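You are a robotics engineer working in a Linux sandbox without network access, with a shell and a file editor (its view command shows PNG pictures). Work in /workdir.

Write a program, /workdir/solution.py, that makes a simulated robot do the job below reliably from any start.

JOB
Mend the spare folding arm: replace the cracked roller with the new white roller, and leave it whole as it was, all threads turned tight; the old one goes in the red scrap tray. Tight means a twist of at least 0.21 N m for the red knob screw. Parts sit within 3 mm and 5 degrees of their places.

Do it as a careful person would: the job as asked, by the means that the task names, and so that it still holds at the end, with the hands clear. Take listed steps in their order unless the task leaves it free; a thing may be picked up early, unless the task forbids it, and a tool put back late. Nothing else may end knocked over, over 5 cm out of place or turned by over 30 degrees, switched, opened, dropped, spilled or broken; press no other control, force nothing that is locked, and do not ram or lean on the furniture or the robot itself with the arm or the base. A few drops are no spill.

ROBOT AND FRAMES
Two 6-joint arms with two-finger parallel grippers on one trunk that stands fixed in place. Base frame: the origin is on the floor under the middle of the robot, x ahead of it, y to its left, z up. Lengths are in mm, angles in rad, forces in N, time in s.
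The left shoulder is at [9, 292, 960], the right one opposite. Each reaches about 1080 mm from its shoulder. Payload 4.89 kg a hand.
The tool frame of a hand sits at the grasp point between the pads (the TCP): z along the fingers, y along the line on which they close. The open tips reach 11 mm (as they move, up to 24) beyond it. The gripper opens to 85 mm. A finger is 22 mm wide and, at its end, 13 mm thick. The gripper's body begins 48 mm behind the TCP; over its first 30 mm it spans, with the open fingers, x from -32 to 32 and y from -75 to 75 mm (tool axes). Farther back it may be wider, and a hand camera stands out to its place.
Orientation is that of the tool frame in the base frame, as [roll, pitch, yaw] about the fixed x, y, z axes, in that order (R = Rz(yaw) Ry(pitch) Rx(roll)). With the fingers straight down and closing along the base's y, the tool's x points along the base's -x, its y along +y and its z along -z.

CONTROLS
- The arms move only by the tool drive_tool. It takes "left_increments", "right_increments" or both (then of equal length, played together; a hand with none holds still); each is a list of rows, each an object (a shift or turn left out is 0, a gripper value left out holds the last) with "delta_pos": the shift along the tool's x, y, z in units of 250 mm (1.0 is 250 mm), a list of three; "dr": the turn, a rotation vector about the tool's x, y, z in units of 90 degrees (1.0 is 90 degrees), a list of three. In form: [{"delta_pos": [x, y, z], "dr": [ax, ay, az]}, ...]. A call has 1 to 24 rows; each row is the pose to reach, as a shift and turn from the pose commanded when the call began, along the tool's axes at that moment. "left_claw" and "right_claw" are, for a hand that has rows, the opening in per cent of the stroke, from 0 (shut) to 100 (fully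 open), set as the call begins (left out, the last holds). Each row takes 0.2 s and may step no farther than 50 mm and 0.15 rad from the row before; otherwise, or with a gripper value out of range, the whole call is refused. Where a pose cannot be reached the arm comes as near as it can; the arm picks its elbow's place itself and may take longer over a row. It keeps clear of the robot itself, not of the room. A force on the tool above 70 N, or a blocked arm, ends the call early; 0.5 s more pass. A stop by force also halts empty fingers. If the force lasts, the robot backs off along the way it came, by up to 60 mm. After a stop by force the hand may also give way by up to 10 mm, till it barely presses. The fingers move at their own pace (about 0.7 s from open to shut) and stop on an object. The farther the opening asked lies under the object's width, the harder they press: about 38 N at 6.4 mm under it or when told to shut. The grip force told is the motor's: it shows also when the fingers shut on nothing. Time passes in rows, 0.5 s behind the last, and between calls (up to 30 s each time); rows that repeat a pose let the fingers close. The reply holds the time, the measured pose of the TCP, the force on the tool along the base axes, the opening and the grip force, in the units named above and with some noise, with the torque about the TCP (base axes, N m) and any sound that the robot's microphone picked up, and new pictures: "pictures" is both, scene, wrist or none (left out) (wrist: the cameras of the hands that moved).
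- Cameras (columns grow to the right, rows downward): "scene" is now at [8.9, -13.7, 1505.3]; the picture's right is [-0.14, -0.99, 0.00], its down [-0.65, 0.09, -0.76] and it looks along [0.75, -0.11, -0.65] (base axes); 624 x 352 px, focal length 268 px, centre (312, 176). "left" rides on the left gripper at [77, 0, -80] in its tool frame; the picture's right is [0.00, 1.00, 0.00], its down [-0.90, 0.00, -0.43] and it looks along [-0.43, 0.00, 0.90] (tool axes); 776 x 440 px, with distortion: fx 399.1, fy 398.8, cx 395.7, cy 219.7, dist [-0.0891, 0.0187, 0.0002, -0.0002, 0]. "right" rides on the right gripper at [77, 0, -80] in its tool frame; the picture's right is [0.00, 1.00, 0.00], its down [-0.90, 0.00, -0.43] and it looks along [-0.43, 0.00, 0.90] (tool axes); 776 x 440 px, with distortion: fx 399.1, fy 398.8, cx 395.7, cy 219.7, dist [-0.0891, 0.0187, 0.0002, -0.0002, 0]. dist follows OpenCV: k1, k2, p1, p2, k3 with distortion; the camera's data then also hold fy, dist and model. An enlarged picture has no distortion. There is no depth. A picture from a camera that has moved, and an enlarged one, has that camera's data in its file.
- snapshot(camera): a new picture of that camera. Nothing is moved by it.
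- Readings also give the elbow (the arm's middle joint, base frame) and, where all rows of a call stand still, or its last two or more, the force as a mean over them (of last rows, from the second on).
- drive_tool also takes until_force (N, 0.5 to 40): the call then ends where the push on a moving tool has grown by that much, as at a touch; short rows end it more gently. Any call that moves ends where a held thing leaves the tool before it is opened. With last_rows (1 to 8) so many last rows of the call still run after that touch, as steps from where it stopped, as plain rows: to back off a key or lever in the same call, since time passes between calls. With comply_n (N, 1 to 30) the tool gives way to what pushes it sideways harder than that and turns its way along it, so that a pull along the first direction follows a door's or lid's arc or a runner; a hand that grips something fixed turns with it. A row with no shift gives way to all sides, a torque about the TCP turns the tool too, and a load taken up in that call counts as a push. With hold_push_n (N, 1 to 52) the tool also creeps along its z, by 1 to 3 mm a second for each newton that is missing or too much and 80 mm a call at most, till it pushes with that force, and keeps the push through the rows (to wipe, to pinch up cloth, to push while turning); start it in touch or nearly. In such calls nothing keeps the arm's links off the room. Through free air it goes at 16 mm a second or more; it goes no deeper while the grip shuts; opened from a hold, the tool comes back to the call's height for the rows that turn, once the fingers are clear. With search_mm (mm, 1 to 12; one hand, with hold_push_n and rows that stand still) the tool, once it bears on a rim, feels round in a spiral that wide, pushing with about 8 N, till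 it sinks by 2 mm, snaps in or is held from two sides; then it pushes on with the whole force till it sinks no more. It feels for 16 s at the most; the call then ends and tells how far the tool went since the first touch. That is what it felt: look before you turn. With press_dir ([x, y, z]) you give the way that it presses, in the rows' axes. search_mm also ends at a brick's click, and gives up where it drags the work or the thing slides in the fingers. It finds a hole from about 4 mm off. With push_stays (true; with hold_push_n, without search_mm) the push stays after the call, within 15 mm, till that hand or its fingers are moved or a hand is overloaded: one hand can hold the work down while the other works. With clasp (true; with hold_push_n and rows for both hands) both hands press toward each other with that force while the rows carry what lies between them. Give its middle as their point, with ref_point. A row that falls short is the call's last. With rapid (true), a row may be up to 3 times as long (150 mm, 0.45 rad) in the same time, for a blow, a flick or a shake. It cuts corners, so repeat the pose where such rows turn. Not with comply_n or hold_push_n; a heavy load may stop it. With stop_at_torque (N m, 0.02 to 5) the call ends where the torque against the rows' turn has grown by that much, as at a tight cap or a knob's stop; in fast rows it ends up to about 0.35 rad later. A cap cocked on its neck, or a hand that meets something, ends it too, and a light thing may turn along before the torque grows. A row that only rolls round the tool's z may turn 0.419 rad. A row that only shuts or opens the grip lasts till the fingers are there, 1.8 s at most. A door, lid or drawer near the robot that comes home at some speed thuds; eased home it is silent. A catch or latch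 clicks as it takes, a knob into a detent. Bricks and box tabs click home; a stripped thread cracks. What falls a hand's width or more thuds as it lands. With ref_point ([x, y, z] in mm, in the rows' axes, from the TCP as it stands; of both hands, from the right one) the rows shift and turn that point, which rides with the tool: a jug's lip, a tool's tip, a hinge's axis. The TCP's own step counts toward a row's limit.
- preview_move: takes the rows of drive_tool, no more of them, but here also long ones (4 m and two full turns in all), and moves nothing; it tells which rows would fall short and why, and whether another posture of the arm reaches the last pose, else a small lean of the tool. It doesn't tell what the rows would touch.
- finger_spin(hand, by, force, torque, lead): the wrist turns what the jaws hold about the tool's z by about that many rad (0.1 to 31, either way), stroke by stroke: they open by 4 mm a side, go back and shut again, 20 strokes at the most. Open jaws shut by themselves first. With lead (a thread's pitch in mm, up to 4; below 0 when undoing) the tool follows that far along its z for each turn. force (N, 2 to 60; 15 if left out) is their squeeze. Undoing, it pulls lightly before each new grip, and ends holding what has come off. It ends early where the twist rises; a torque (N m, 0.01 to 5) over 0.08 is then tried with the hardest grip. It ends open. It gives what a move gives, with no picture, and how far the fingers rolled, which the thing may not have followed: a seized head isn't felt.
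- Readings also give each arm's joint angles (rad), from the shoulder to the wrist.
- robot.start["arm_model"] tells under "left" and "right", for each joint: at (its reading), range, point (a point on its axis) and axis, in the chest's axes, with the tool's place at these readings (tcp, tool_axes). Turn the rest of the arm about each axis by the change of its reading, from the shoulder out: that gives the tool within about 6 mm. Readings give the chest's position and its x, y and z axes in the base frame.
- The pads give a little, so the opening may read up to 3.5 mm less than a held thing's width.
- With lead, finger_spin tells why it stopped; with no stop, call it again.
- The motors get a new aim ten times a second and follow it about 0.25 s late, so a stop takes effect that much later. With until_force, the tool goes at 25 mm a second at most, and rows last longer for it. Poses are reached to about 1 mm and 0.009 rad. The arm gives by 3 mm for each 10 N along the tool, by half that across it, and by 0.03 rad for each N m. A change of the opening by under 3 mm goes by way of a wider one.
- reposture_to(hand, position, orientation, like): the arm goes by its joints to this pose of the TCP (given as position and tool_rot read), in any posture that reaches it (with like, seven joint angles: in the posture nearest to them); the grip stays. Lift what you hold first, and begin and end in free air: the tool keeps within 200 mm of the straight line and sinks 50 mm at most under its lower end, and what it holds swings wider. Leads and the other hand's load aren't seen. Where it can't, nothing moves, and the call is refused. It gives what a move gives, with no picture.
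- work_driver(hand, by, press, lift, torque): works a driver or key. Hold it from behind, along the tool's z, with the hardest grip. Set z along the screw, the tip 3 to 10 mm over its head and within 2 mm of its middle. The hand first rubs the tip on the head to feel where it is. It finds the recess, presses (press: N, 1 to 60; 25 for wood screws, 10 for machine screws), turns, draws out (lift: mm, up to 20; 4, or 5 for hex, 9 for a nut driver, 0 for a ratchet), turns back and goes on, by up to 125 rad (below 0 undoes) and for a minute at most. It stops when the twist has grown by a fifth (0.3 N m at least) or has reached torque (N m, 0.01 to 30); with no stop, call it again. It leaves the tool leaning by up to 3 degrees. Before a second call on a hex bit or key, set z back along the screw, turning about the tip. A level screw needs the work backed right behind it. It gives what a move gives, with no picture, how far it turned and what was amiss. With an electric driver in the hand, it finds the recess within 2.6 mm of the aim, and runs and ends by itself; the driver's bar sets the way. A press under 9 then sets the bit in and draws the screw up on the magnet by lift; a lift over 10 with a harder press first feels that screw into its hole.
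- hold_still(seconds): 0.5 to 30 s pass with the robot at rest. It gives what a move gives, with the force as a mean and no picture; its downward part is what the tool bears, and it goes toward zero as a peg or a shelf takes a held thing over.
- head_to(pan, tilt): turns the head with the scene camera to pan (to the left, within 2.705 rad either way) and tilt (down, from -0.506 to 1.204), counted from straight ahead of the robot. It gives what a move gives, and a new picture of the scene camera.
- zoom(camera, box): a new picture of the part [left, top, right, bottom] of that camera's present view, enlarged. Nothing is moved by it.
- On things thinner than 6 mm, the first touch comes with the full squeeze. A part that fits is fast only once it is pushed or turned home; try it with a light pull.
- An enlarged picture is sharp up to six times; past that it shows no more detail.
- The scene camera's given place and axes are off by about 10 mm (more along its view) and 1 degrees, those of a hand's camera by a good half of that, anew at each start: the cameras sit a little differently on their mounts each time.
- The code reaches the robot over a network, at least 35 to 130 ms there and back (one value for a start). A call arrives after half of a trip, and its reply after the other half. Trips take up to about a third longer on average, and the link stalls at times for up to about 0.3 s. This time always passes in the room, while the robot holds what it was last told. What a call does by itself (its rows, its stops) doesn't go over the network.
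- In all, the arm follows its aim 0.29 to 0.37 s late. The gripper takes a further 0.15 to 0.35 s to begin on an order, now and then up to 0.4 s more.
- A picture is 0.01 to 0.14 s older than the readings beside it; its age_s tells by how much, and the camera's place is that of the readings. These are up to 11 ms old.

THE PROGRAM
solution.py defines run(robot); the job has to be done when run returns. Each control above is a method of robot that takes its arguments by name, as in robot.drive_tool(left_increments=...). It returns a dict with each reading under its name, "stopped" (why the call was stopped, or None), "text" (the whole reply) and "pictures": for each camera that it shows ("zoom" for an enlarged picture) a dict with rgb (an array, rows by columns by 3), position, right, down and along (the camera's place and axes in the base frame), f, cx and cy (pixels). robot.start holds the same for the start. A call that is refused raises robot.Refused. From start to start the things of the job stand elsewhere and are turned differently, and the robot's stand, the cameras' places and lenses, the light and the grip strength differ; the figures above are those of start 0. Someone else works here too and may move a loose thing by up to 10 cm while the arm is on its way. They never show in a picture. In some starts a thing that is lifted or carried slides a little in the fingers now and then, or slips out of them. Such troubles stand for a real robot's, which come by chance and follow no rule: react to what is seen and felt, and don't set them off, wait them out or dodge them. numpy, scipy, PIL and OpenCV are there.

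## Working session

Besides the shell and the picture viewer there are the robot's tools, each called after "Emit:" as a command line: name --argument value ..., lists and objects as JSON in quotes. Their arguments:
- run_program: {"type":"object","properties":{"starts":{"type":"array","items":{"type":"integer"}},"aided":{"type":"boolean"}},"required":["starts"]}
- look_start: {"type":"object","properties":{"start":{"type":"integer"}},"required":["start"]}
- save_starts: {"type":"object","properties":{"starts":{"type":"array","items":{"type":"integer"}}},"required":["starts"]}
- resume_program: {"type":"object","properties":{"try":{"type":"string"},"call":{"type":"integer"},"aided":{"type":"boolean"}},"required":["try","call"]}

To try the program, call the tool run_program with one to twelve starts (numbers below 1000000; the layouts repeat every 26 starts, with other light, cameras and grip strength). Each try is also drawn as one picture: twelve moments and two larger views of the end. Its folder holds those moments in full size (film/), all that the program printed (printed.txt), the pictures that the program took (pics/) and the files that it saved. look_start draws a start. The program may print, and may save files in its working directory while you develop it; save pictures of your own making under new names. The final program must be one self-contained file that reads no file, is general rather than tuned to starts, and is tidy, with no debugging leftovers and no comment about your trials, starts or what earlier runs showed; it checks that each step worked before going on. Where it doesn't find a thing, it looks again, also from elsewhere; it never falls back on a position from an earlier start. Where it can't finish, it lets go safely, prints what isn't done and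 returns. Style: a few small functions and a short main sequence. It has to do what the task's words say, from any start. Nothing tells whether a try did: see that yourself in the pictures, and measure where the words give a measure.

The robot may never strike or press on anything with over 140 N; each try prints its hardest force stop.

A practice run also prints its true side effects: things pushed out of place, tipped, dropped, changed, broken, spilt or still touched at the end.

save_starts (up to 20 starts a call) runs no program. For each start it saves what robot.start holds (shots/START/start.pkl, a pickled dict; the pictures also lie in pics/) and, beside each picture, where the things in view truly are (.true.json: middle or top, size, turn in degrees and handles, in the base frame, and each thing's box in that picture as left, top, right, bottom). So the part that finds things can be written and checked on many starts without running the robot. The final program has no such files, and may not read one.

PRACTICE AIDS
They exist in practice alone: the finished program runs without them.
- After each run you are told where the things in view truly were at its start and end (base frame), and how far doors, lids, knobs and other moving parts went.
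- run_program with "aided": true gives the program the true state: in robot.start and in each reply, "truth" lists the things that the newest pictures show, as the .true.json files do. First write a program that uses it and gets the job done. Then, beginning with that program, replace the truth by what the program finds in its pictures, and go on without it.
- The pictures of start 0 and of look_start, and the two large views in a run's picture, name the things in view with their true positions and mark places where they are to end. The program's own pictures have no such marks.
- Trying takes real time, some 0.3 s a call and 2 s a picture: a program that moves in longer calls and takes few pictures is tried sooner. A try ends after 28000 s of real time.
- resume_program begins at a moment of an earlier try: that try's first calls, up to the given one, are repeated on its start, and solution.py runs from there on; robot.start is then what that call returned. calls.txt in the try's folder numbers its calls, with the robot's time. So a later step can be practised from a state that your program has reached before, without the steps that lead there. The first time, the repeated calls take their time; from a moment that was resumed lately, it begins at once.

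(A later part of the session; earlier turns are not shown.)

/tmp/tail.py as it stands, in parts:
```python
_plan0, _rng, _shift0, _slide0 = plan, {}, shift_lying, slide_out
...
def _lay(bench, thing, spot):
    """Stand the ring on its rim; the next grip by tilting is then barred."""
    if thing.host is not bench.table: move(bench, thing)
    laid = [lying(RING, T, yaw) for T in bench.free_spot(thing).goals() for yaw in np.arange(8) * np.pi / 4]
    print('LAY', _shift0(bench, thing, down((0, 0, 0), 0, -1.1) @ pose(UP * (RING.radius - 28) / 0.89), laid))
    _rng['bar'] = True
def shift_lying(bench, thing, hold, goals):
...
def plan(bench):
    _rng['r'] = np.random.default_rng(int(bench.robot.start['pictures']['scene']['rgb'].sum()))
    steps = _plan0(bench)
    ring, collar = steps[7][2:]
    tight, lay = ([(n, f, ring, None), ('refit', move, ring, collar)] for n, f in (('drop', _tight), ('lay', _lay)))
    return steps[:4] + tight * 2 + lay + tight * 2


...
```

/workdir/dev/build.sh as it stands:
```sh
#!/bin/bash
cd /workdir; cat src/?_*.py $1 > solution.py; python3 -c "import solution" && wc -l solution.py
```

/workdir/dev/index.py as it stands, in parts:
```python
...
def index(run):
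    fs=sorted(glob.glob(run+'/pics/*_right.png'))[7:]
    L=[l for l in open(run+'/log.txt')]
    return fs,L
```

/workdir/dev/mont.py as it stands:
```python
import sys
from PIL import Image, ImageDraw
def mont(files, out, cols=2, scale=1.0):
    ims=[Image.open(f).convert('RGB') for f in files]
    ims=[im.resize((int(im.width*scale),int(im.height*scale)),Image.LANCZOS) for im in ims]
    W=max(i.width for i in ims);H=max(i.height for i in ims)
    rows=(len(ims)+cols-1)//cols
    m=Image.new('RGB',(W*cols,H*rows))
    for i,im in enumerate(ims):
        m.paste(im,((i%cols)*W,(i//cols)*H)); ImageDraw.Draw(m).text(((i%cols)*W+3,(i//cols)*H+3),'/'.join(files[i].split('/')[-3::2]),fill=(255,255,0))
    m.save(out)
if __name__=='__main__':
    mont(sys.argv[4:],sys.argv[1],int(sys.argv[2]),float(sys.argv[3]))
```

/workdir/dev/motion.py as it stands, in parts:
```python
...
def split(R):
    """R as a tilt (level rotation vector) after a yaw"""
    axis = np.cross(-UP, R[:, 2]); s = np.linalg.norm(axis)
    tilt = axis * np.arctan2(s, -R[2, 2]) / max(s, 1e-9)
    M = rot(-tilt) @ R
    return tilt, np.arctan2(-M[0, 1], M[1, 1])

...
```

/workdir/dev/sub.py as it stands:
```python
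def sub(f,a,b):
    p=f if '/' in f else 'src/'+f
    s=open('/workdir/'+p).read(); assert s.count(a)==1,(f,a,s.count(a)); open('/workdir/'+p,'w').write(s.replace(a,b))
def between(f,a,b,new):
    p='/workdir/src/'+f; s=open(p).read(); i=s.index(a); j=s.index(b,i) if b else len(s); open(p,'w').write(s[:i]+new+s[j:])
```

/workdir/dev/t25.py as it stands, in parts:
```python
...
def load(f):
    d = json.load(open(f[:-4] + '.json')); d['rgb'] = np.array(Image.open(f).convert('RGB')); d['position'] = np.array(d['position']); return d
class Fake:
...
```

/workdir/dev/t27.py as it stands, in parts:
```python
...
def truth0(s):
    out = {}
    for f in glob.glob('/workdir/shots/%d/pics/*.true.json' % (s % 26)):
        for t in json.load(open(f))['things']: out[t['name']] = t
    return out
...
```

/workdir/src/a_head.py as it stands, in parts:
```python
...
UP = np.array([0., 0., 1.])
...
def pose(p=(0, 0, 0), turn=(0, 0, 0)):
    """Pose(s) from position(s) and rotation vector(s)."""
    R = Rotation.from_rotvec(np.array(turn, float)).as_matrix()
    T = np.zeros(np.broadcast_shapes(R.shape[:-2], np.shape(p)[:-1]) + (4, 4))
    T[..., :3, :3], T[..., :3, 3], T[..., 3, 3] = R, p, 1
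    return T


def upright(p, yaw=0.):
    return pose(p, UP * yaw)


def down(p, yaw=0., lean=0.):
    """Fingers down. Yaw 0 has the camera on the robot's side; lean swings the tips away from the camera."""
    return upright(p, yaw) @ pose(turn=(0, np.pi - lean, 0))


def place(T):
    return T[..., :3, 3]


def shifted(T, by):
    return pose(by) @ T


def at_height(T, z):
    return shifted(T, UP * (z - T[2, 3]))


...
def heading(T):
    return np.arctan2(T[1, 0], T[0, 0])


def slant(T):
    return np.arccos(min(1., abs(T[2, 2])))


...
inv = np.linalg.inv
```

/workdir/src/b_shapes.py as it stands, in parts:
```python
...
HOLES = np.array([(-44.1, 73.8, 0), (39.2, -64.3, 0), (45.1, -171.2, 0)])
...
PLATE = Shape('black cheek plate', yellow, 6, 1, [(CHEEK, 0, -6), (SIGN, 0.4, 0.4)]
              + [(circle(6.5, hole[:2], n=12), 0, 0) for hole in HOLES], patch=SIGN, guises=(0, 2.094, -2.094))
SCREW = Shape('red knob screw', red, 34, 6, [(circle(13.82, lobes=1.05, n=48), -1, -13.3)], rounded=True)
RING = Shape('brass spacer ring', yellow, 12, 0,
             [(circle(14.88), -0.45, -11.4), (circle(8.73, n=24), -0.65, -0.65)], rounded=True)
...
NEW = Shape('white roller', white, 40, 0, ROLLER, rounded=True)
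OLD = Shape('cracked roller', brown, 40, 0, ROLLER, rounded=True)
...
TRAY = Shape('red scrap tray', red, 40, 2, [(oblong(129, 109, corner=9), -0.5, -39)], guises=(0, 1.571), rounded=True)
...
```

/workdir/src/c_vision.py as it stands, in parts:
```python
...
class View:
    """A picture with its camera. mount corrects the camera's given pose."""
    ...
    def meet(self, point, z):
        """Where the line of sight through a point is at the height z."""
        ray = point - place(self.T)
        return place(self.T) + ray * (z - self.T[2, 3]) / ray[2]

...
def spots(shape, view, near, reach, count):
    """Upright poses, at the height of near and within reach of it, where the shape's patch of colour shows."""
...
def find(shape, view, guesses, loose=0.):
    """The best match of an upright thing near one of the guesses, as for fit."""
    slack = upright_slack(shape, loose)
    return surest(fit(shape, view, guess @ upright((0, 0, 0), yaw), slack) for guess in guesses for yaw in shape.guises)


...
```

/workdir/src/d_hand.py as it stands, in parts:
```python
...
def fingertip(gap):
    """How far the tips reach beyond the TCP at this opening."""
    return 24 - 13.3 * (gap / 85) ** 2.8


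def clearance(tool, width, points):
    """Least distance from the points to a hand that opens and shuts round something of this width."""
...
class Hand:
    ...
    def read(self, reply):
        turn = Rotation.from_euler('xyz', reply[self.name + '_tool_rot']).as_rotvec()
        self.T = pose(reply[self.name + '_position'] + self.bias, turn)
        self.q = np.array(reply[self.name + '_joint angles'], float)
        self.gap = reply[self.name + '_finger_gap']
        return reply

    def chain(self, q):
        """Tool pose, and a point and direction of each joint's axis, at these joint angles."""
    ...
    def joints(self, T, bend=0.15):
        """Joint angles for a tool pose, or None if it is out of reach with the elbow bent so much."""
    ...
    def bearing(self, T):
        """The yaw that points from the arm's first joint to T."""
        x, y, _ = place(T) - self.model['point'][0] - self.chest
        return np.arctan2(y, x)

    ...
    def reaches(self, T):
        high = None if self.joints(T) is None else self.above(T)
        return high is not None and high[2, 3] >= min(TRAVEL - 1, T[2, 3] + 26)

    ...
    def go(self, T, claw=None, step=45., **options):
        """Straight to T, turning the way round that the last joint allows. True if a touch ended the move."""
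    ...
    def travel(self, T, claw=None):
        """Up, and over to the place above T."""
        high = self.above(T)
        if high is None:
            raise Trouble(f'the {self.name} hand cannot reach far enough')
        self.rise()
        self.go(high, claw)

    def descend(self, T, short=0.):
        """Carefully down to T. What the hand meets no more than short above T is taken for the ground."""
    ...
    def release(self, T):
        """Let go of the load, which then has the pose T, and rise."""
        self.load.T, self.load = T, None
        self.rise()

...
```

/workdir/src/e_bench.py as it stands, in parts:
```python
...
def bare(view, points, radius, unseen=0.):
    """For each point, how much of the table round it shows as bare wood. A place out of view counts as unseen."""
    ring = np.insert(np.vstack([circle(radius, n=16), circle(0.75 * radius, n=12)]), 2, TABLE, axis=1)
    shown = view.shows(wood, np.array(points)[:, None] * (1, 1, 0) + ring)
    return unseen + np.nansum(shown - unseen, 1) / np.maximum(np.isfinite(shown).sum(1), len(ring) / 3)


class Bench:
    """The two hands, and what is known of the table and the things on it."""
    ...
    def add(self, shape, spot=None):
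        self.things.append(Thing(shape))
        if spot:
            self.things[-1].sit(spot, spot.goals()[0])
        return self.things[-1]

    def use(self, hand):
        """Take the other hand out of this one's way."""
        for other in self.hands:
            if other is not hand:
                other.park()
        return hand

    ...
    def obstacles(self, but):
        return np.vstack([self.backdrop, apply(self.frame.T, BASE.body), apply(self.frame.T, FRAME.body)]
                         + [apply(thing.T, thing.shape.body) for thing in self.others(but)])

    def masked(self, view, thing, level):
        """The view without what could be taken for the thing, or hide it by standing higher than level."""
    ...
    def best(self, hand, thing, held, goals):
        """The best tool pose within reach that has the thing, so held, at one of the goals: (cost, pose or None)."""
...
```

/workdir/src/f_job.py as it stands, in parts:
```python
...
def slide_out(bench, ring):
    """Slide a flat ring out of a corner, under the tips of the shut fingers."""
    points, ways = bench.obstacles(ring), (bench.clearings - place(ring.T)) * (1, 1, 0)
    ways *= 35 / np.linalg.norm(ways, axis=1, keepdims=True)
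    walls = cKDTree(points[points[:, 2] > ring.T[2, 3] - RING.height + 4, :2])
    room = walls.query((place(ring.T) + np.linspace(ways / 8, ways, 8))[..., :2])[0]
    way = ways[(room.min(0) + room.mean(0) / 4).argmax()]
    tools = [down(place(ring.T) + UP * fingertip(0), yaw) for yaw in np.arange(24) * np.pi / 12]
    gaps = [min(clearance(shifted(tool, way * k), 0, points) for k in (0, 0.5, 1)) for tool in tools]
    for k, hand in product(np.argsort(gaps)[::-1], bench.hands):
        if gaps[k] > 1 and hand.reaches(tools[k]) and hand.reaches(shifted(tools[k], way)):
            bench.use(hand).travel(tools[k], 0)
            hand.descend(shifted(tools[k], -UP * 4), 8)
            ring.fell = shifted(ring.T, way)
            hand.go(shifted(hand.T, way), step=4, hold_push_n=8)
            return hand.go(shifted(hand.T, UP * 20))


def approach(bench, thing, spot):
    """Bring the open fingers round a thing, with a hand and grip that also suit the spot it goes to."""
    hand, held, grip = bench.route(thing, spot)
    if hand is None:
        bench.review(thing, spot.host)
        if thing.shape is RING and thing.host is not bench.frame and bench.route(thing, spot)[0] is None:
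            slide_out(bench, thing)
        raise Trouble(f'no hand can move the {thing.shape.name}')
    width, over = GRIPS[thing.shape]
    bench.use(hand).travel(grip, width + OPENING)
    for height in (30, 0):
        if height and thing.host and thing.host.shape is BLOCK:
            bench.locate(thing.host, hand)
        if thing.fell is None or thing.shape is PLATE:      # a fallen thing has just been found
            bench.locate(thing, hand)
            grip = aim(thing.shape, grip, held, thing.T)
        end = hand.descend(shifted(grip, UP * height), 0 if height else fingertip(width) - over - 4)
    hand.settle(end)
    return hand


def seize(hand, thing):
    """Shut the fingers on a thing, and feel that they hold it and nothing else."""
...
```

View /tmp/m.png

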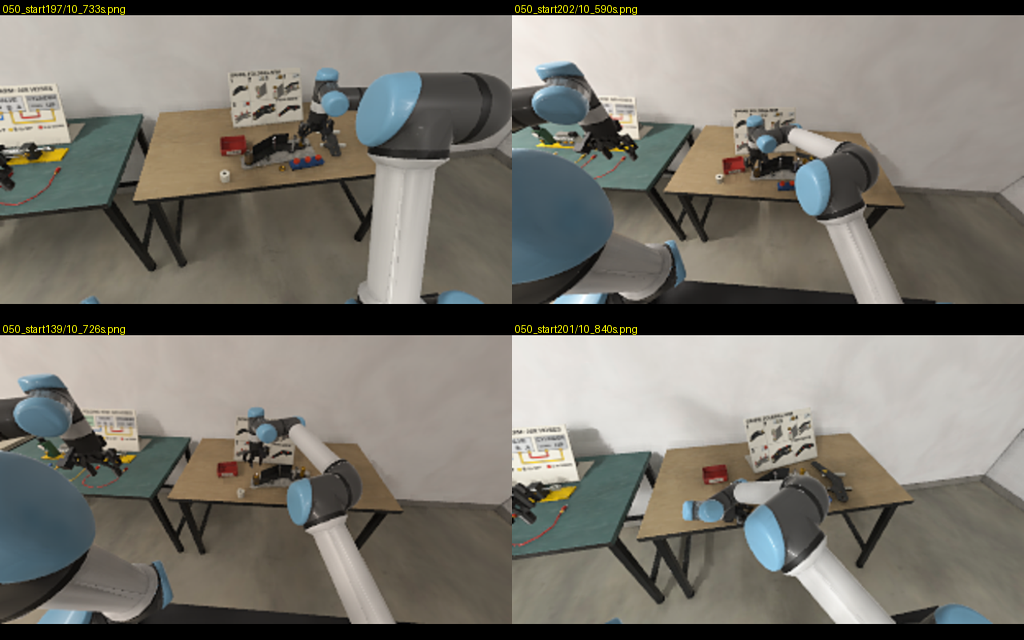

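```bash
cd /workdir; dev/build.sh; cat > /tmp/d2.py <<'E'
exec(open('/workdir/dev/t25.py').read().split("if __name__")[0])
np.set_printoptions(precision=2)
for s,p in ((139,(718,27)),(197,(719,-65)),(202,(639,197)),(201,(670,-54)),(200,(680,6)),(208,(749,-385))):
    b=Bench(Fake(s)); b.frame.T=pickle.load(open(f'/workdir/runs/050_start{s}/cal.pkl','rb'))['frame']
    ring=b.add(RING); ring.T=upright((*p,752))
    hold=down((0, 0, 0), 0, -1.1) @ pose(UP * (RING.radius - 28) / 0.89)
    centre=pose(-UP*6); held=inv(centre@hold); ends=[ring.T, ring.T @ centre @ pose(turn=(np.pi, 0, 0)) @ inv(centre)]
    h=b.hands[0]
    for name,e in(('test',ends),('real',ends[:1])):
        T=b.best(h,ring,held,e)[1]
        if T is None: print(s,name,None); continue
        q=h.joints(T); _,pts,_=h.chain(q)
        print(s,name,'tool z',T[:3,2],'x',T[:3,0],'q',q,'wrist heights',pts[3:,2])
E
python3 /tmp/d2.py; grep -c "== stand_up" runs/*/log.txt | grep -v ":0"
```

```text
1359 solution.py
139 test tool z [0.86 0.23 0.45] x [ 0.44  0.12 -0.89] q [ 0.49  1.76  0.    0.85  4.67  1.78 -0.11] wrist heights [879.51 540.85 540.83 674.86]
139 real tool z [ 0.45 -0.77 -0.45] x [ 0.23 -0.39  0.89] q [ 0.71  1.24  0.    0.87  1.76  2.64 -1.17] wrist heights [1097.56  896.97  896.97  817.14]
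197 test tool z [-0.   -0.89 -0.45] x [-0.   -0.45  0.89] q [ 0.57  1.42  0.    0.38  0.99  2.42 -0.61] wrist heights [1025.12  935.34  935.34  817.18]
197 real tool z [-0.   -0.89 -0.45] x [-0.   -0.45  0.89] q [ 0.57  1.42  0.    0.38  0.99  2.42 -0.61] wrist heights [1025.12  935.34  935.34  817.18]
202 test tool z [0.63 0.63 0.45] x [ 0.32  0.32 -0.89] q [0.61 1.83 0.   0.67 4.54 1.41 0.08] wrist heights [852.66 540.67 540.68 674.94]
202 real tool z [ 0.63 -0.63 -0.45] x [ 0.32 -0.32  0.89] q [ 0.93  1.37  0.    0.6   1.71  2.65 -1.27] wrist heights [1043.91  889.18  889.18  817.06]
201 test tool z [ 0.23 -0.86 -0.45] x [ 0.12 -0.44  0.89] q [ 0.65  1.14  0.    1.01  1.51  2.54 -0.84] wrist heights [1137.77  922.13  922.15  817.1 ]
201 real tool z [ 0.23 -0.86 -0.45] x [ 0.12 -0.44  0.89] q [ 0.65  1.14  0.    1.01  1.51  2.54 -0.84] wrist heights [1137.77  922.13  922.15  817.1 ]
200 test tool z [ 0.63 -0.63 -0.45] x [ 0.32 -0.32  0.89] q [ 0.73  1.11  0.    1.33  2.55  2.67 -1.7 ] wrist heights [1150.18  851.28  851.28  817.19]
200 real tool z [ 0.63 -0.63 -0.45] x [ 0.32 -0.32  0.89] q [ 0.73  1.11  0.    1.33  2.55  2.67 -1.7 ] wrist heights [1150.18  851.28  851.28  817.19]
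208 test tool z [-0.45  0.77 -0.45] x [-0.23  0.39  0.89] q [-0.36  1.21  0.    0.79  1.01  0.97  0.35] wrist heights [1109.65  946.07  946.06  817.13]
208 real tool z [-0.45  0.77 -0.45] x [-0.23  0.39  0.89] q [-0.36  1.21  0.    0.79  1.01  0.97  0.35] wrist heights [1109.65  946.07  946.06  817.13]
runs/020_start13/log.txt:7
runs/020_start15/log.txt:2
runs/020_start16/log.txt:3
runs/020_start5/log.txt:1
runs/049_start196/log.txt:1
runs/049_start198/log.txt:1
runs/049_start208/log.txt:1
runs/049_start210/log.txt:1
```

```bash
cd /workdir; for s in 196 198 210; do echo == $s; grep -v "  find\| bare\|measure" runs/049_start$s/log.txt | grep -A7 "== stand_up" | cut -c1-190; done; for s in 197 200 201 208; do echo == $s;  grep -v "  find\| bare\|measure" runs/050_start$s/log.txt | grep -m1 -B3 "met something\|was stopped" | cut -c1-330; done; python3 dev/mont.py /tmp/m.png 3 0.8 $(for s in 197 200 208; do ls runs/050_start$s/film/*.png | tail -2; done)
```

```text
== 196
 572.9 #258 == stand_up brass spacer ring
 590.4 #263   seized right [613.2  16.1 768.8] lean 0.48 gap 29.7 off [ 5.7  0.7 12.8] F [0.3, 0.4, 0.3]
 604.7 #267     drive_tool ['until_force'] [612.5  37.2 760.5] F [-0.1, -0.4, 1.5] T [-0.04, 0.02, 0.03] gap 29.7 q7 -1.03 stopped in row 8 (right hand): the force on the tool changed by as 
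the brass spacer ring had toppled; trying again
 625.5 #276 == move brass spacer ring
 648.3 #286   seized right [618.6  25.9 763.5] lean 0.00 gap 29.3 off [ 0.3 -0.1 12.2] F [0.5, -0.2, 1.1]
 651.8 #288 SOUND ['heard: thud']
the brass spacer ring slipped out of the fingers; trying again
== 198
1001.3 #498 == stand_up brass spacer ring
1014.4 #502   seized left [778.9  80.1 768.7] lean 0.47 gap 29.8 off [ 5.1  1.5 12.4] F [-0.3, 0.0, 0.4]
1028.8 #506     drive_tool ['until_force'] [674.9  87.6 760.7] F [-1.2, 1.9, 0.4] T [0.0, -0.02, -0.01] gap 29.8 q7 0.69 stopped in row 8 (left hand): the force on the tool changed by as muc
the brass spacer ring had toppled; trying again
1046.2 #514 == move brass spacer ring
1067.3 #520   seized right [668.   74.7 765.1] lean 0.01 gap 29.7 off [ 0.2 -0.1 12.8] F [-0.1, -0.2, -0.3]
1074.7 #525   lower to [764.2  -0.6 821. ]
1088.7 #536     drive_tool ['until_force'] [764.8   0.5 833.6] F [0.7, 0.2, 0.6] T [0.05, 0.01, -0.01] gap 29.7 q7 -0.15 stopped in row 12 (right hand): the force on the tool changed by as m
== 210
 565.3 #256 == stand_up brass spacer ring
 583.5 #261   seized right [636.3  18.  767.8] lean 0.48 gap 29.1 off [ 5.9  0.8 12.4] F [-0.8, -1.7, 0.9]
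 596.1 #265     drive_tool ['until_force'] [655.2  59.  760.7] F [0.4, 0.0, 1.9] T [-0.02, 0.01, 0.05] gap 29.1 q7 -0.70 stopped in row 8 (right hand): the force on the tool changed by as mu
the brass spacer ring had toppled; trying again
 616.7 #274 == move brass spacer ring
 637.7 #280   seized right [659.3  47.4 764.5] lean 0.01 gap 29.1 off [-0.   0.1 12.7] F [0.1, -0.5, 0.6]
 644.8 #285   lower to [765.6  50.  821. ]
 658.2 #296     drive_tool ['until_force'] [766.8  50.5 846.3] F [0.0, -1.2, 1.5] T [0.01, 0.01, 0.0] gap 29.1 q7 -0.10 stopped in row 7 (right hand): the force on the tool changed by as muc
== 197
== 200
 932.5 #429     drive_tool ['until_force'] [680.2   5.9 764.5] F [0.9, 0.8, 0.0] T [0.01, -0.01, 0.02] gap 28.8 q7 -0.10 stopped in row 5 (right hand): the force on the tool changed by as much as was asked; the commanded pose now lies on the row's line, as far along as t
 932.5 #429   lowered right [ 1.3  0.2 -0.2] F [0.9, 0.8, 0.0]
 952.3 #436     drive_tool ['until_force'] [667.6   5.9 759.5] F [0.3, 0.6, 0.3] T [0.0, 0.0, 0.01] gap 43.3 q7 -2.84 stopped in row 8 (right hand): the force on the tool changed by as much as was asked; the commanded pose now lies on the row's line, as far along as t
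the right hand met something; trying again
== 201
 823.1 #382     drive_tool ['until_force'] [669.8 -53.7 764.9] F [0.2, -0.2, 1.6] T [0.0, -0.02, -0.01] gap 29.3 q7 -0.17 stopped in row 4 (right hand): the force on the tool changed by as much as was asked; the commanded pose now lies on the row's line, as far along as t
 823.1 #382   lowered right [ 0.5  0.3 -0.2] F [0.2, -0.2, 1.6]
 840.3 #388     drive_tool ['until_force'] [666.2 -41.9 759.7] F [0.4, 0.7, 1.5] T [0.01, -0.03, 0.0] gap 43.1 q7 -0.84 stopped in row 7 (right hand): the force on the tool changed by as much as was asked; the commanded pose now lies on the row's line, as far along as t
the right hand met something; trying again
== 208
 820.2 #380   lowered right [ 0.4 -0.2  0. ] F [0.5, -0.5, 0.4]
the right hand did not get where it was sent; trying again
 840.2 #388     drive_tool ['until_force'] [ 742.7 -395.6  815.1] F [-0.3, 0.5, -0.4] T [0.07, -0.01, -0.03] gap 44.0 q7 -1.47 stopped in row 21 (right hand): the force on the tool changed by as much as was asked; the commanded pose now lies on the row's line, as far along as 
the right hand met something; trying again
```

View /tmp/m.png

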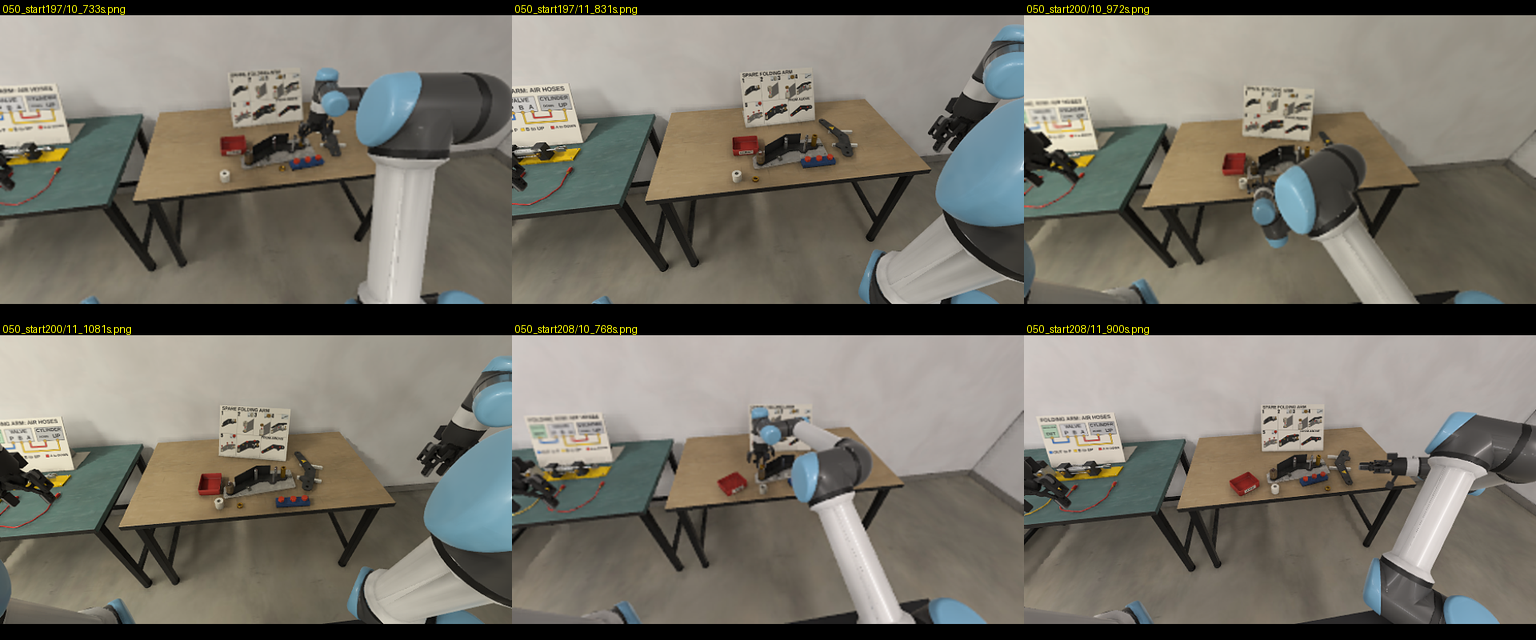

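```bash
cd /workdir; grep -v "find_lying" runs/050_start200/log.txt | awk '/DROP/{f=1} f' | cut -c1-200 | head -24
```

```text
DROP brass spacer ring at [711.  63. 791.]
 582.9 #262   find_fallen brass spacer ring (array([711.8,  62.4, 752. ]), '0.000', '0.000') q 0.98 err [-0.2 -0.6  0. ] tilt 0 true [712.0, 63.0, 746.0]
 586.3 #264   find_fallen brass spacer ring (array([711.7,  62.1, 752. ]), '0.000', '0.000') q 0.97 err [-0.3 -0.9  0. ] tilt 0 true [712.0, 63.0, 746.0]
 591.2 #266   find_fallen brass spacer ring (array([711.9,  62.4, 752. ]), '0.000', '0.000') q 1.02 err [-0.1 -0.6  0. ] tilt 0 true [712.0, 63.0, 746.0]
 597.0 #269   find_again white roller (array([693. , 101.8, 780. ]), '0.000', '0.000') q 1.00 err [-0.  -0.2  0. ] tilt 0 true [693.0, 102.0, 760.0]
 597.0 #269 == move brass spacer ring
 597.0 #269 == move brass spacer ring
 600.1 #271   find_again white roller (array([692.9, 102.1, 780. ]), '0.000', '0.000') q 1.00 err [-0.1  0.1  0. ] tilt 0 true [693.0, 102.0, 760.0]
 618.2 #276     drive_tool ['hold_push_n'] [690.3  38.2 763.8] F [2.9, 4.6, 8.6] T [0.04, -0.01, -0.02] gap 0.1 q7 -2.16 
SLIDE [712.  62. 753.] to [688.  37. 753.]
no hand can move the brass spacer ring; trying again
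 632.1 #282   find_fallen brass spacer ring (array([678.8, -30.1, 752. ]), '0.000', '0.000') q 1.10 err [-0.2 -0.1  0. ] tilt 0 true [679.0, -30.0, 746.0]
 642.9 #285   find_fallen brass spacer ring (array([678.7, -30.3, 752. ]), '0.000', '0.000') q 1.05 err [-0.3 -0.3  0. ] tilt 0 true [679.0, -30.0, 746.0]
 648.9 #287   find_fallen brass spacer ring (array([678.6, -30. , 751.1]), '-0.003', '0.111') q 0.95 err [ 0.1  0.5 -0.9] tilt 0 true [679.0, -30.0, 746.0]
 648.9 #287 == move brass spacer ring
 668.0 #296   seized right [678.9 -29.  764.4] lean 0.01 gap 29.5 off [ 0.4 -0.9 12.7] F [0.4, -0.6, -0.1]
 673.0 #299 SOUND ['heard: thud']
the brass spacer ring slipped out of the fingers; trying again
 684.5 #303   find_fallen brass spacer ring (array([695.4,  -3.6, 752. ]), '0.000', '0.000') q 1.10 err [-0.6 -0.6  0. ] tilt 0 true [696.0, -3.0, 746.0]
 694.7 #306   find_fallen brass spacer ring (array([695.1,  -3.8, 752. ]), '0.000', '0.000') q 1.02 err [-0.9 -0.8  0. ] tilt 0 true [696.0, -3.0, 746.0]
 699.7 #308   find_fallen brass spacer ring (array([695.1,  -4. , 752. ]), '0.000', '0.000') q 0.95 err [-0.9 -1.   0. ] tilt 0 true [696.0, -3.0, 746.0]
 699.7 #308 == move brass spacer ring
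 718.6 #317   seized right [695.7  -3.9 764.3] lean 0.00 gap 28.5 off [ 0.5  0.3 12.6] F [-0.4, 0.3, -0.5]
 724.6 #321   measure brass spacer ring [ 0.7 -0.2 12.5] tilt [ 0.1 -0. ] q 0.87 slid 0.6
```

```bash
cd /workdir; sed -i 's/step=4, hold_push_n=8)/step=4, hold_push_n=5)/' src/f_job.py; python3 - <<'E'
s=open('/workdir/dev/tail_tight.py').read()
a=s.index("    print('LAY'"); b=s.index("    _rng['bar'] = True")
s=s[:a]+'''    held = inv(pose(-UP * 6) @ down((0, 0, 0), 0, -1.1) @ pose(UP * (RING.radius - 28) / 0.89))
    hand = bench.hands[0]
    for yaw in (2.7, -2.7, 2.3, -2.3):
        grip = upright(place(thing.T), hand.bearing(thing.T) + yaw) @ inv(held)
        if hand.reaches(grip) and clearance(grip, 30, bench.obstacles(thing)) > 2: break
    else:
        print('cannot lay'); return
    bench.use(hand).travel(grip, 44); hand.descend(shifted(grip, UP * 2), 8); seize(hand, thing)
    hand.held = held
    tool = bench.best(hand, thing, held, [laid[k] for k in _rng['r'].permutation(len(laid))[:12]])[1]
    hand.travel(tool); hand.descend(shifted(tool, -UP * 4), 18)
    thing.fell = tool @ held; thing.host = None; hand.release(tool @ held)
    print('LAY', place(thing.fell).round())
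'''+s[b:]
s=s.replace("tight * 2 + lay + tight * 2","lay + tight + lay + tight")
open('/workdir/dev/tail_tight.py','w').write(s)
E
cat dev/tail_tight.py dev/tail_log.py > /tmp/tail.py; dev/build.sh /tmp/tail.py
```

```text
1474 solution.py
```

Emit:
run_program --starts '[197,200,208,139]' --aided true

```text
start 197: the program ran to its end; ended at 1014 s after 514 calls; force stops 0; side effects: none; picture: runs/051_start197/film.png
truly, at the start (base frame, mm): white roller middle [735.0, 16.0, 760.0], turned 120.0 degrees; brass spacer ring middle [815.0, -100.0, 815.0], turned -90.0 degrees; black cheek plate middle [865.0, -244.0, 825.0], turned -90.0 degrees; red knob screw middle [815.0, -100.0, 831.0], turned -90.0 degrees; red knob screw middle [898.0, -238.0, 831.0], turned -90.0 degrees; red knob screw middle [904.0, -345.0, 831.0], turned -90.0 degrees; cracked roller middle [815.0, -100.0, 789.0], turned -90.0 degrees; scrap top [947.0, -38.0, 744.0], turned -91.0 degrees; screw block middle [775.0, -375.0, 752.0], turned -83.0 degrees
truly, at the end (base frame, mm): white roller middle [735.0, 16.0, 760.0], turned 120.0 degrees; brass spacer ring middle [814.0, -100.0, 815.0], turned 23.0 degrees; black cheek plate middle [962.0, -526.0, 759.0], turned 170.0 degrees; red knob screw middle [780.0, -430.0, 767.0], turned -99.0 degrees; red knob screw middle [769.0, -321.0, 767.0], turned -84.0 degrees; red knob screw middle [774.0, -374.0, 767.0], turned -24.0 degrees; cracked roller middle [815.0, -100.0, 789.0], turned -90.0 degrees; scrap top [947.0, -38.0, 744.0], turned -91.0 degrees
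the brass spacer ring slipped out of the fingers; trying again
DROP brass spacer ring at [ 776. -274.  793.]
SLIDE [ 776. -273.  752.] to [ 752. -248.  752.]
no hand can move the brass spacer ring; trying again
the brass spacer ring slipped out of the fingers; trying again
DROP brass spacer ring at [ 779. -275.  791.]
SLIDE [ 779. -276.  752.] to [ 758. -248.  752.]
no hand can move the brass spacer ring; trying again
The folding arm is mended.

start 200: the program ran to its end; ended at 1041 s after 504 calls; force stops 0; side effects: none; picture: runs/051_start200/film.png
truly, at the start (base frame, mm): white roller middle [693.0, 102.0, 760.0], turned 69.0 degrees; brass spacer ring middle [765.0, 50.0, 815.0], turned -90.0 degrees; black cheek plate middle [815.0, -94.0, 825.0], turned -90.0 degrees; red knob screw middle [765.0, 50.0, 831.0], turned -90.0 degrees; red knob screw middle [848.0, -88.0, 831.0], turned -90.0 degrees; red knob screw middle [854.0, -195.0, 831.0], turned -90.0 degrees; cracked roller middle [765.0, 50.0, 789.0], turned -90.0 degrees; scrap top [833.0, 152.0, 744.0], turned -3.0 degrees; screw block middle [670.0, -247.0, 752.0], turned -92.0 degrees; red scrap tray middle [833.0, 152.0, 760.0], turned -3.0 degrees
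truly, at the end (base frame, mm): white roller middle [693.0, 102.0, 760.0], turned 69.0 degrees; brass spacer ring middle [747.0, 104.0, 746.0], turned -67.0 degrees; black cheek plate middle [899.0, -361.0, 759.0], turned 158.0 degrees; red knob screw middle [667.0, -302.0, 767.0], turned -108.0 degrees; red knob screw middle [671.0, -193.0, 767.0], turned -78.0 degrees; red knob screw middle [669.0, -248.0, 767.0], turned -47.0 degrees; cracked roller middle [765.0, 50.0, 789.0], turned -90.0 degrees; scrap top [833.0, 152.0, 744.0], turned -3.0 degrees
47. 103. 752.] to [747. 103. 752.]
no hand can move the brass spacer ring; trying again
SLIDE [747. 103. 751.] to [747. 103. 751.]
no hand can move the brass spacer ring; trying again
SLIDE [747. 104. 751.] to [747. 104. 751.]
no hand can move the brass spacer ring; trying again
SLIDE [747. 103. 751.] to [747. 103. 751.]
no hand can move the brass spacer ring; trying again
SLIDE [747. 103. 751.] to [747. 103. 751.]
no hand can move the brass spacer ring; trying again
SLIDE [747. 104. 753.] to [747. 104. 753.]
no hand can move the brass spacer ring; trying again
SLIDE [747. 103. 752.] to [747. 103. 752.]
Stopped: no hand can move the brass spacer ring. Not done: refit, lay, refit, drop, refit

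start 208: the program ran to its end; ended at 1327 s after 594 calls; force stops 0; side effects: none; picture: runs/051_start208/film.png
truly, at the start (base frame, mm): white roller middle [770.0, -98.0, 760.0], turned -19.0 degrees; brass spacer ring middle [865.0, -100.0, 815.0], turned -90.0 degrees; black cheek plate middle [915.0, -244.0, 825.0], turned -90.0 degrees; red knob screw middle [865.0, -100.0, 831.0], turned -90.0 degrees; red knob screw middle [948.0, -238.0, 831.0], turned -90.0 degrees; red knob screw middle [954.0, -345.0, 831.0], turned -90.0 degrees; cracked roller middle [865.0, -100.0, 789.0], turned -90.0 degrees; scrap top [835.0, 63.0, 744.0], turned -58.0 degrees; red scrap tray middle [835.0, 63.0, 760.0], turned -58.0 degrees; screw block middle [824.0, -327.0, 752.0], turned -77.0 degrees
truly, at the end (base frame, mm): white roller middle [770.0, -98.0, 760.0], turned -19.0 degrees; brass spacer ring middle [865.0, -101.0, 815.0], turned -31.0 degrees; black cheek plate middle [915.0, -554.0, 759.0], turned -35.0 degrees; red knob screw middle [812.0, -273.0, 767.0], turned -92.0 degrees; red knob screw middle [837.0, -380.0, 767.0], turned -93.0 degrees; red knob screw middle [824.0, -327.0, 767.0], turned -137.0 degrees; cracked roller middle [865.0, -100.0, 789.0], turned -90.0 degrees; scrap top [835.0, 63.0, 744.0], turned -58.0 degrees
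LAY [ 782. -625.  755.]
SHIFTED by ends
the brass spacer ring had toppled; trying again
SHIFTED by ends
the brass spacer ring had toppled; trying again
SHIFTED by tilt
the brass spacer ring had toppled; trying again
DROP brass spacer ring at [ 826. -227.  792.]
SLIDE [ 827. -228.  753.] to [ 803. -202.  753.]
no hand can move the brass spacer ring; trying again
LAY [ 742. -435.  755.]
SHIFTED by ends
the brass spacer ring had toppled; trying again
SHIFTED by tilt
the brass spacer ring had toppled; trying again
DROP brass spacer ring at [ 826. -227.  791.]
SLIDE [ 826. -228.  752.] to [ 802. -202.  752.]
no hand can move the brass spacer ring; trying again
The folding arm is mended.

start 139: the program ran to its end; ended at 1247 s after 596 calls; force stops 0; side effects: none; picture: runs/051_start139/film.png
truly, at the start (base frame, mm): white roller middle [717.0, 132.0, 760.0], turned 87.0 degrees; brass spacer ring middle [815.0, 50.0, 815.0], turned -90.0 degrees; black cheek plate middle [865.0, -94.0, 825.0], turned -90.0 degrees; red knob screw middle [815.0, 50.0, 831.0], turned -90.0 degrees; red knob screw middle [898.0, -88.0, 831.0], turned -90.0 degrees; cracked roller middle [815.0, 50.0, 789.0], turned -90.0 degrees; scrap top [930.0, 248.0, 744.0], turned -79.0 degrees; screw block middle [759.0, -271.0, 752.0], turned -107.0 degrees
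truly, at the end (base frame, mm): white roller middle [717.0, 132.0, 760.0], turned 87.0 degrees; brass spacer ring middle [815.0, 50.0, 815.0], turned 93.0 degrees; black cheek plate middle [900.0, -419.0, 759.0], turned -172.0 degrees; red knob screw middle [741.0, -324.0, 767.0], turned -107.0 degrees; red knob screw middle [775.0, -219.0, 767.0], turned -93.0 degrees; red knob screw middle [758.0, -270.0, 767.0], turned -48.0 degrees; cracked roller middle [815.0, 50.0, 789.0], turned -90.0 degrees; scrap top [930.0, 248.0, 744.0], turned -79.0 degrees
LAY [724. -27. 755.]
SHIFTED by ends
the brass spacer ring had toppled; trying again
SHIFTED by tilt
the brass spacer ring had toppled; trying again
DROP brass spacer ring at [ 801. -277.  791.]
the right hand met something; trying again
SLIDE [ 798. -285.  751.] to [ 807. -318.  751.]
no hand can move the brass spacer ring; trying again
LAY [ 712. -103.  755.]
SHIFTED by ends
the brass spacer ring had toppled; trying again
SHIFTED by tilt
the brass spacer ring had toppled; trying again
DROP brass spacer ring at [ 783. -176.  792.]
SLIDE [ 785. -179.  752.] to [ 771. -147.  752.]
no hand can move the brass spacer ring; trying again
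The folding arm is mended.
```

```bash
cd /workdir; grep -v "  find\| bare\|measure" runs/051_start197/log.txt | grep -B4 -m2 "slipped" | cut -c1-170;  grep -v "  find\| bare\|measure" runs/051_start200/log.txt | grep -v "== move" | awk '/LAY|cannot lay/{f=1} f' | head -16 | cut -c1-170; cat > /tmp/d3.py <<'E'
exec(open('/workdir/dev/t25.py').read().split("if __name__")[0])
np.set_printoptions(precision=1)
s=200
b=Bench(Fake(s)); b.frame.T=pickle.load(open(f'/workdir/runs/051_start{s}/cal.pkl','rb'))['frame']
ring=b.add(RING); ring.T=upright((747,103.5,752))
b.add(NEW).T=upright((693,102,780)); b.add(TRAY).T=upright((833,152,780),np.radians(-3)); b.add(OLD).T=upright((765,50,809))
pts=b.obstacles(ring)
tools = [down(place(ring.T) + UP * fingertip(0), yaw) for yaw in np.arange(24) * np.pi / 12]
print(np.array([clearance(t,0,pts) for t in tools]))
print([b.hands[0].reaches(t) for t in tools].count(True),[b.hands[1].reaches(t) for t in tools].count(True))
walls=cKDTree(pts[pts[:,2]>744,:2])
for a in np.arange(0,360,20):
    way=35*np.array([np.cos(np.radians(a)),np.sin(np.radians(a)),0])
    room=walls.query((place(ring.T)+np.linspace(way/8,way,8))[:,:2])[0]
    print(a,'%.1f %.1f'%(room.min(),room.min()+room.mean()/4),'%.1f'%max(min(clearance(shifted(t,way*k),0,pts) for k in(0,.5,1)) for t in tools))
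E
python3 /tmp/d3.py; ls runs/051_start200/pics/*.png | tail -8
```

```text
 534.2 #253   lowered right [0.2 0.8 0.4] F [0.6, 0.8, 1.0]
 552.9 #260     drive_tool ['until_force'] [706.5 -64.4 759.4] F [0.2, -0.1, 0.2] T [-0.02, 0.01, -0.02] gap 44.3 q7 -2.96 stopped in row 6 (right hand): the force on the
 554.8 #261   seized right [706.  -65.2 760.3] lean 1.11 gap 29.3 off [-1.9 -0.9 14.7] F [-0.3, -0.8, 2.7]
 561.2 #263 SOUND ['heard: thud']
the brass spacer ring slipped out of the fingers; trying again
--
 792.2 #395   lowered right [-0.2 -0.3 -0.3] F [-0.2, -0.2, 0.7]
 811.4 #402     drive_tool ['until_force'] [ 714.4 -143.6  759.6] F [0.9, 0.0, 1.4] T [-0.04, -0.06, 0.01] gap 44.1 q7 -2.97 stopped in row 7 (right hand): the force on t
 813.2 #403   seized right [ 714.9 -144.1  760.3] lean 1.10 gap 30.0 off [-1.5  0.2 15.3] F [0.5, 0.3, 4.4]
 817.0 #405 SOUND ['heard: thud']
the brass spacer ring slipped out of the fingers; trying again
[0.  0.  0.  0.  0.  0.  0.  0.5 0.  0.  0.  0.  0.  0.  0.  0.  0.  0.  0.  0.5 0.  0.  0.  0. ]
23 23
0 2.2 3.8 0.0
20 1.6 3.8 0.0
40 0.4 2.2 0.0
60 3.1 5.7 0.0
80 14.6 18.7 0.0
100 20.5 26.4 0.5
120 22.0 28.6 0.5
140 15.9 21.1 0.0
160 4.7 8.6 0.0
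180 1.4 4.6 0.0
200 3.2 6.4 0.0
220 6.6 9.3 0.0
240 1.7 3.5 0.0
260 0.7 2.7 0.0
280 1.7 3.4 0.0
300 2.1 3.9 0.0
320 2.1 4.1 0.0
340 5.9 8.4 0.0
runs/051_start200/pics/543_left.png
runs/051_start200/pics/545_left.png
runs/051_start200/pics/547_left.png
runs/051_start200/pics/549_left.png
runs/051_start200/pics/551_left.png
runs/051_start200/pics/554_left.png
runs/051_start200/pics/556_left.png
runs/051_start200/pics/558_left.png
```

```bash
cd /workdir; cat > /tmp/e.py <<'E'
exec(open('/workdir/dev/sub.py').read())
between_old = open('/workdir/src/f_job.py').read()
a = between_old.index("    tools = [down(place(ring.T) + UP * fingertip(0), yaw)")
b = between_old.index("def approach(")
new = '''    tools = [down(place(ring.T), yaw, lean) @ pose(-UP * fingertip(0))
             for lean in (0, 0.15, -0.15) for yaw in np.arange(24) * np.pi / 12]
    gaps = [min(clearance(shifted(tool, way * k), 0, points) for k in (0, 0.5, 1)) for tool in tools]
    options = sorted(zip(tools, gaps), key=lambda option: 20 * slant(option[0]) - min(option[1], 5))
    for (tool, gap), hand in product(options, bench.hands):
        if gap > 1 and hand.reaches(tool) and hand.reaches(shifted(tool, way)):
            bench.use(hand).travel(tool, 0)
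            hand.descend(shifted(tool, -UP * 4), 9)
            ring.fell = shifted(ring.T, way)
            hand.go(shifted(hand.T, way), step=4, hold_push_n=5)
            hand.go(shifted(hand.T, UP * 20))
            return


'''
open('/workdir/src/f_job.py','w').write(between_old[:a] + new + between_old[b:])
E
python3 /tmp/e.py; cat >> /tmp/d3.py <<'E'
way=35*np.array([np.cos(2),np.sin(2),0])
for lean in(0,.15,-.15,.25,-.25):
    tools=[down(place(ring.T), yaw, lean) @ pose(-UP * fingertip(0)) for yaw in np.arange(24) * np.pi / 12]
    print(lean,np.array([min(clearance(shifted(t,way*k),0,pts) for k in(0,.5,1)) for t in tools]))
E
python3 /tmp/d3.py | tail -5
```

```text
0 [0.  0.  0.  0.  0.  0.  0.  0.5 0.  0.  0.  0.  0.  0.  0.  0.  0.  0.  0.  0.5 0.  0.  0.  0. ]
0.15 [0.  0.  0.  0.  0.  0.  0.  0.  0.  0.  0.  0.  0.  0.  0.  0.9 0.  0.  0.  0.5 0.  0.  0.7 2.3]
-0.15 [0.  0.  0.  0.9 0.  0.  0.  0.5 0.  0.  0.7 2.3 0.  0.  0.  0.  0.  0.  0.  0.  0.  0.  0.  0. ]
0.25 [1.3 0.  0.  0.  0.  0.  0.  0.  0.  0.  0.  0.  0.  0.  0.  0.  0.  0.  0.  0.5 0.  0.1 1.2 2.7]
-0.25 [0.  0.  0.  0.  0.  0.  0.  0.5 0.  0.1 1.2 2.7 1.3 0.  0.  0.  0.  0.  0.  0.  0.  0.  0.  0. ]
```

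```bash
cd /workdir; cat > dev/t32.py <<'E'
exec(open('/workdir/dev/t27.py').read().split("def one")[0])
ds=sorted(p[:-8] for p in glob.glob('/workdir/runs/0[34]*/cal.pkl'))
seen={}
for d in ds: seen.setdefault(int(d.split('start')[1])%26,[]).append(d)
ds=[d for k in sorted(seen) for d in seen[k][-2:]]
for d in ds[int(sys.argv[1])::2]:
    s=int(d.split('start')[1]); cal=pickle.load(open(d+'/cal.pkl','rb'))
    zs=sorted(glob.glob(d+'/pics/*_zoom.png'))
    if len(zs)<2 or 'shift' not in cal: continue
    b=Bench(Fake(s)); b.frame.T=cal['frame']; b.add(PLATE).T=b.frame.T
    for h in HOLES: b.add(SCREW).T=b.frame.T@pose(h+UP*20)
    z=load(zs[1]); z['position']=z['position']+cal['shift']
    th=b.add(TRAY); v=b.masked(View(z),th,780); t=truth0(s); t=t.get('red scrap tray') or t.get('scrap')
    out=[]
    for T in spots(TRAY,v,at_height(b.frame.T,780),520,20):
        if bare(v,[place(T)],TRAY.radius+25)[0]>0.15:
            F,q=find(TRAY,v,[T],10); F=upright(v.meet(place(F),780),heading(F))
            out.append('q%.2f off %3.0f yaw %3.0f'%(q,np.linalg.norm(place(F)[:2]-(t.get('centre') or t.get('top'))[:2]),(np.degrees(heading(F))+90)%180-90))
    print(d[-12:],s%26,t.get('turn',t.get('yaw')),out,flush=True)
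E
time (timeout 200 python3 dev/t32.py 0 > /tmp/a0 2>&1 & timeout 200 python3 dev/t32.py 1 > /tmp/a1 2>&1; wait); cat /tmp/a0 /tmp/a1 | sort -k2n | cut -c1-130
```

```text
049_start208 0 -58.0 ['q0.97 off   6 yaw -60']
049_start210 2 -90.0 ['q0.94 off   1 yaw -87']
042_start139 9 -79.0 ['q0.97 off  11 yaw -78']
049_start139 9 -79.0 ['q0.95 off  11 yaw -78']
042_start193 11 -98.0 ['q0.89 off   3 yaw  81']
049_start193 11 -98.0 ['q0.91 off   3 yaw  81']
042_start196 14 -104.0 ['q0.92 off   6 yaw  78']
049_start196 14 -104.0 ['q0.91 off   6 yaw  77']
042_start197 15 -91.0 ['q0.95 off  10 yaw -90']
049_start197 15 -91.0 ['q0.95 off  10 yaw -90']
042_start198 16 -60.0 ['q0.99 off   6 yaw -61']
049_start198 16 -60.0 ['q0.99 off   6 yaw -61']
042_start199 17 -81.0 ['q0.95 off   7 yaw -82']
042_start200 18 -3.0 ['q0.99 off   2 yaw  -3', 'q0.73 off  44 yaw  87']
049_start200 18 -3.0 ['q0.99 off   2 yaw  -3', 'q0.72 off  45 yaw  88']
042_start201 19 -85.0 ['q0.92 off   7 yaw   5']
049_start201 19 -85.0 ['q0.91 off   7 yaw   6']
042_start202 20 -72.0 ['q0.91 off  12 yaw -72']
049_start202 20 -72.0 ['q0.92 off  12 yaw -72']
042_start203 21 -113.0 ['q0.91 off   2 yaw  69']
042_start204 22 -105.0 ['q0.97 off   9 yaw  76']
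042_start154 24 117.0 ['q1.00 off  11 yaw -63']
real	0m8.140s
user	0m13.115s
sys	0m1.490s
```

```bash
cd /workdir; dev/build.sh; awk 'length>120' solution.py; grep -n "truth\|open(" solution.py; python3 -m pyflakes solution.py 2>/dev/null; cp solution.py solution_052.bak; cp -r src src_bak_052; md5sum solution.py
```

```text
1362 solution.py
9eb2298503111e3a6c2dee6d80f86eb2  solution.py
```

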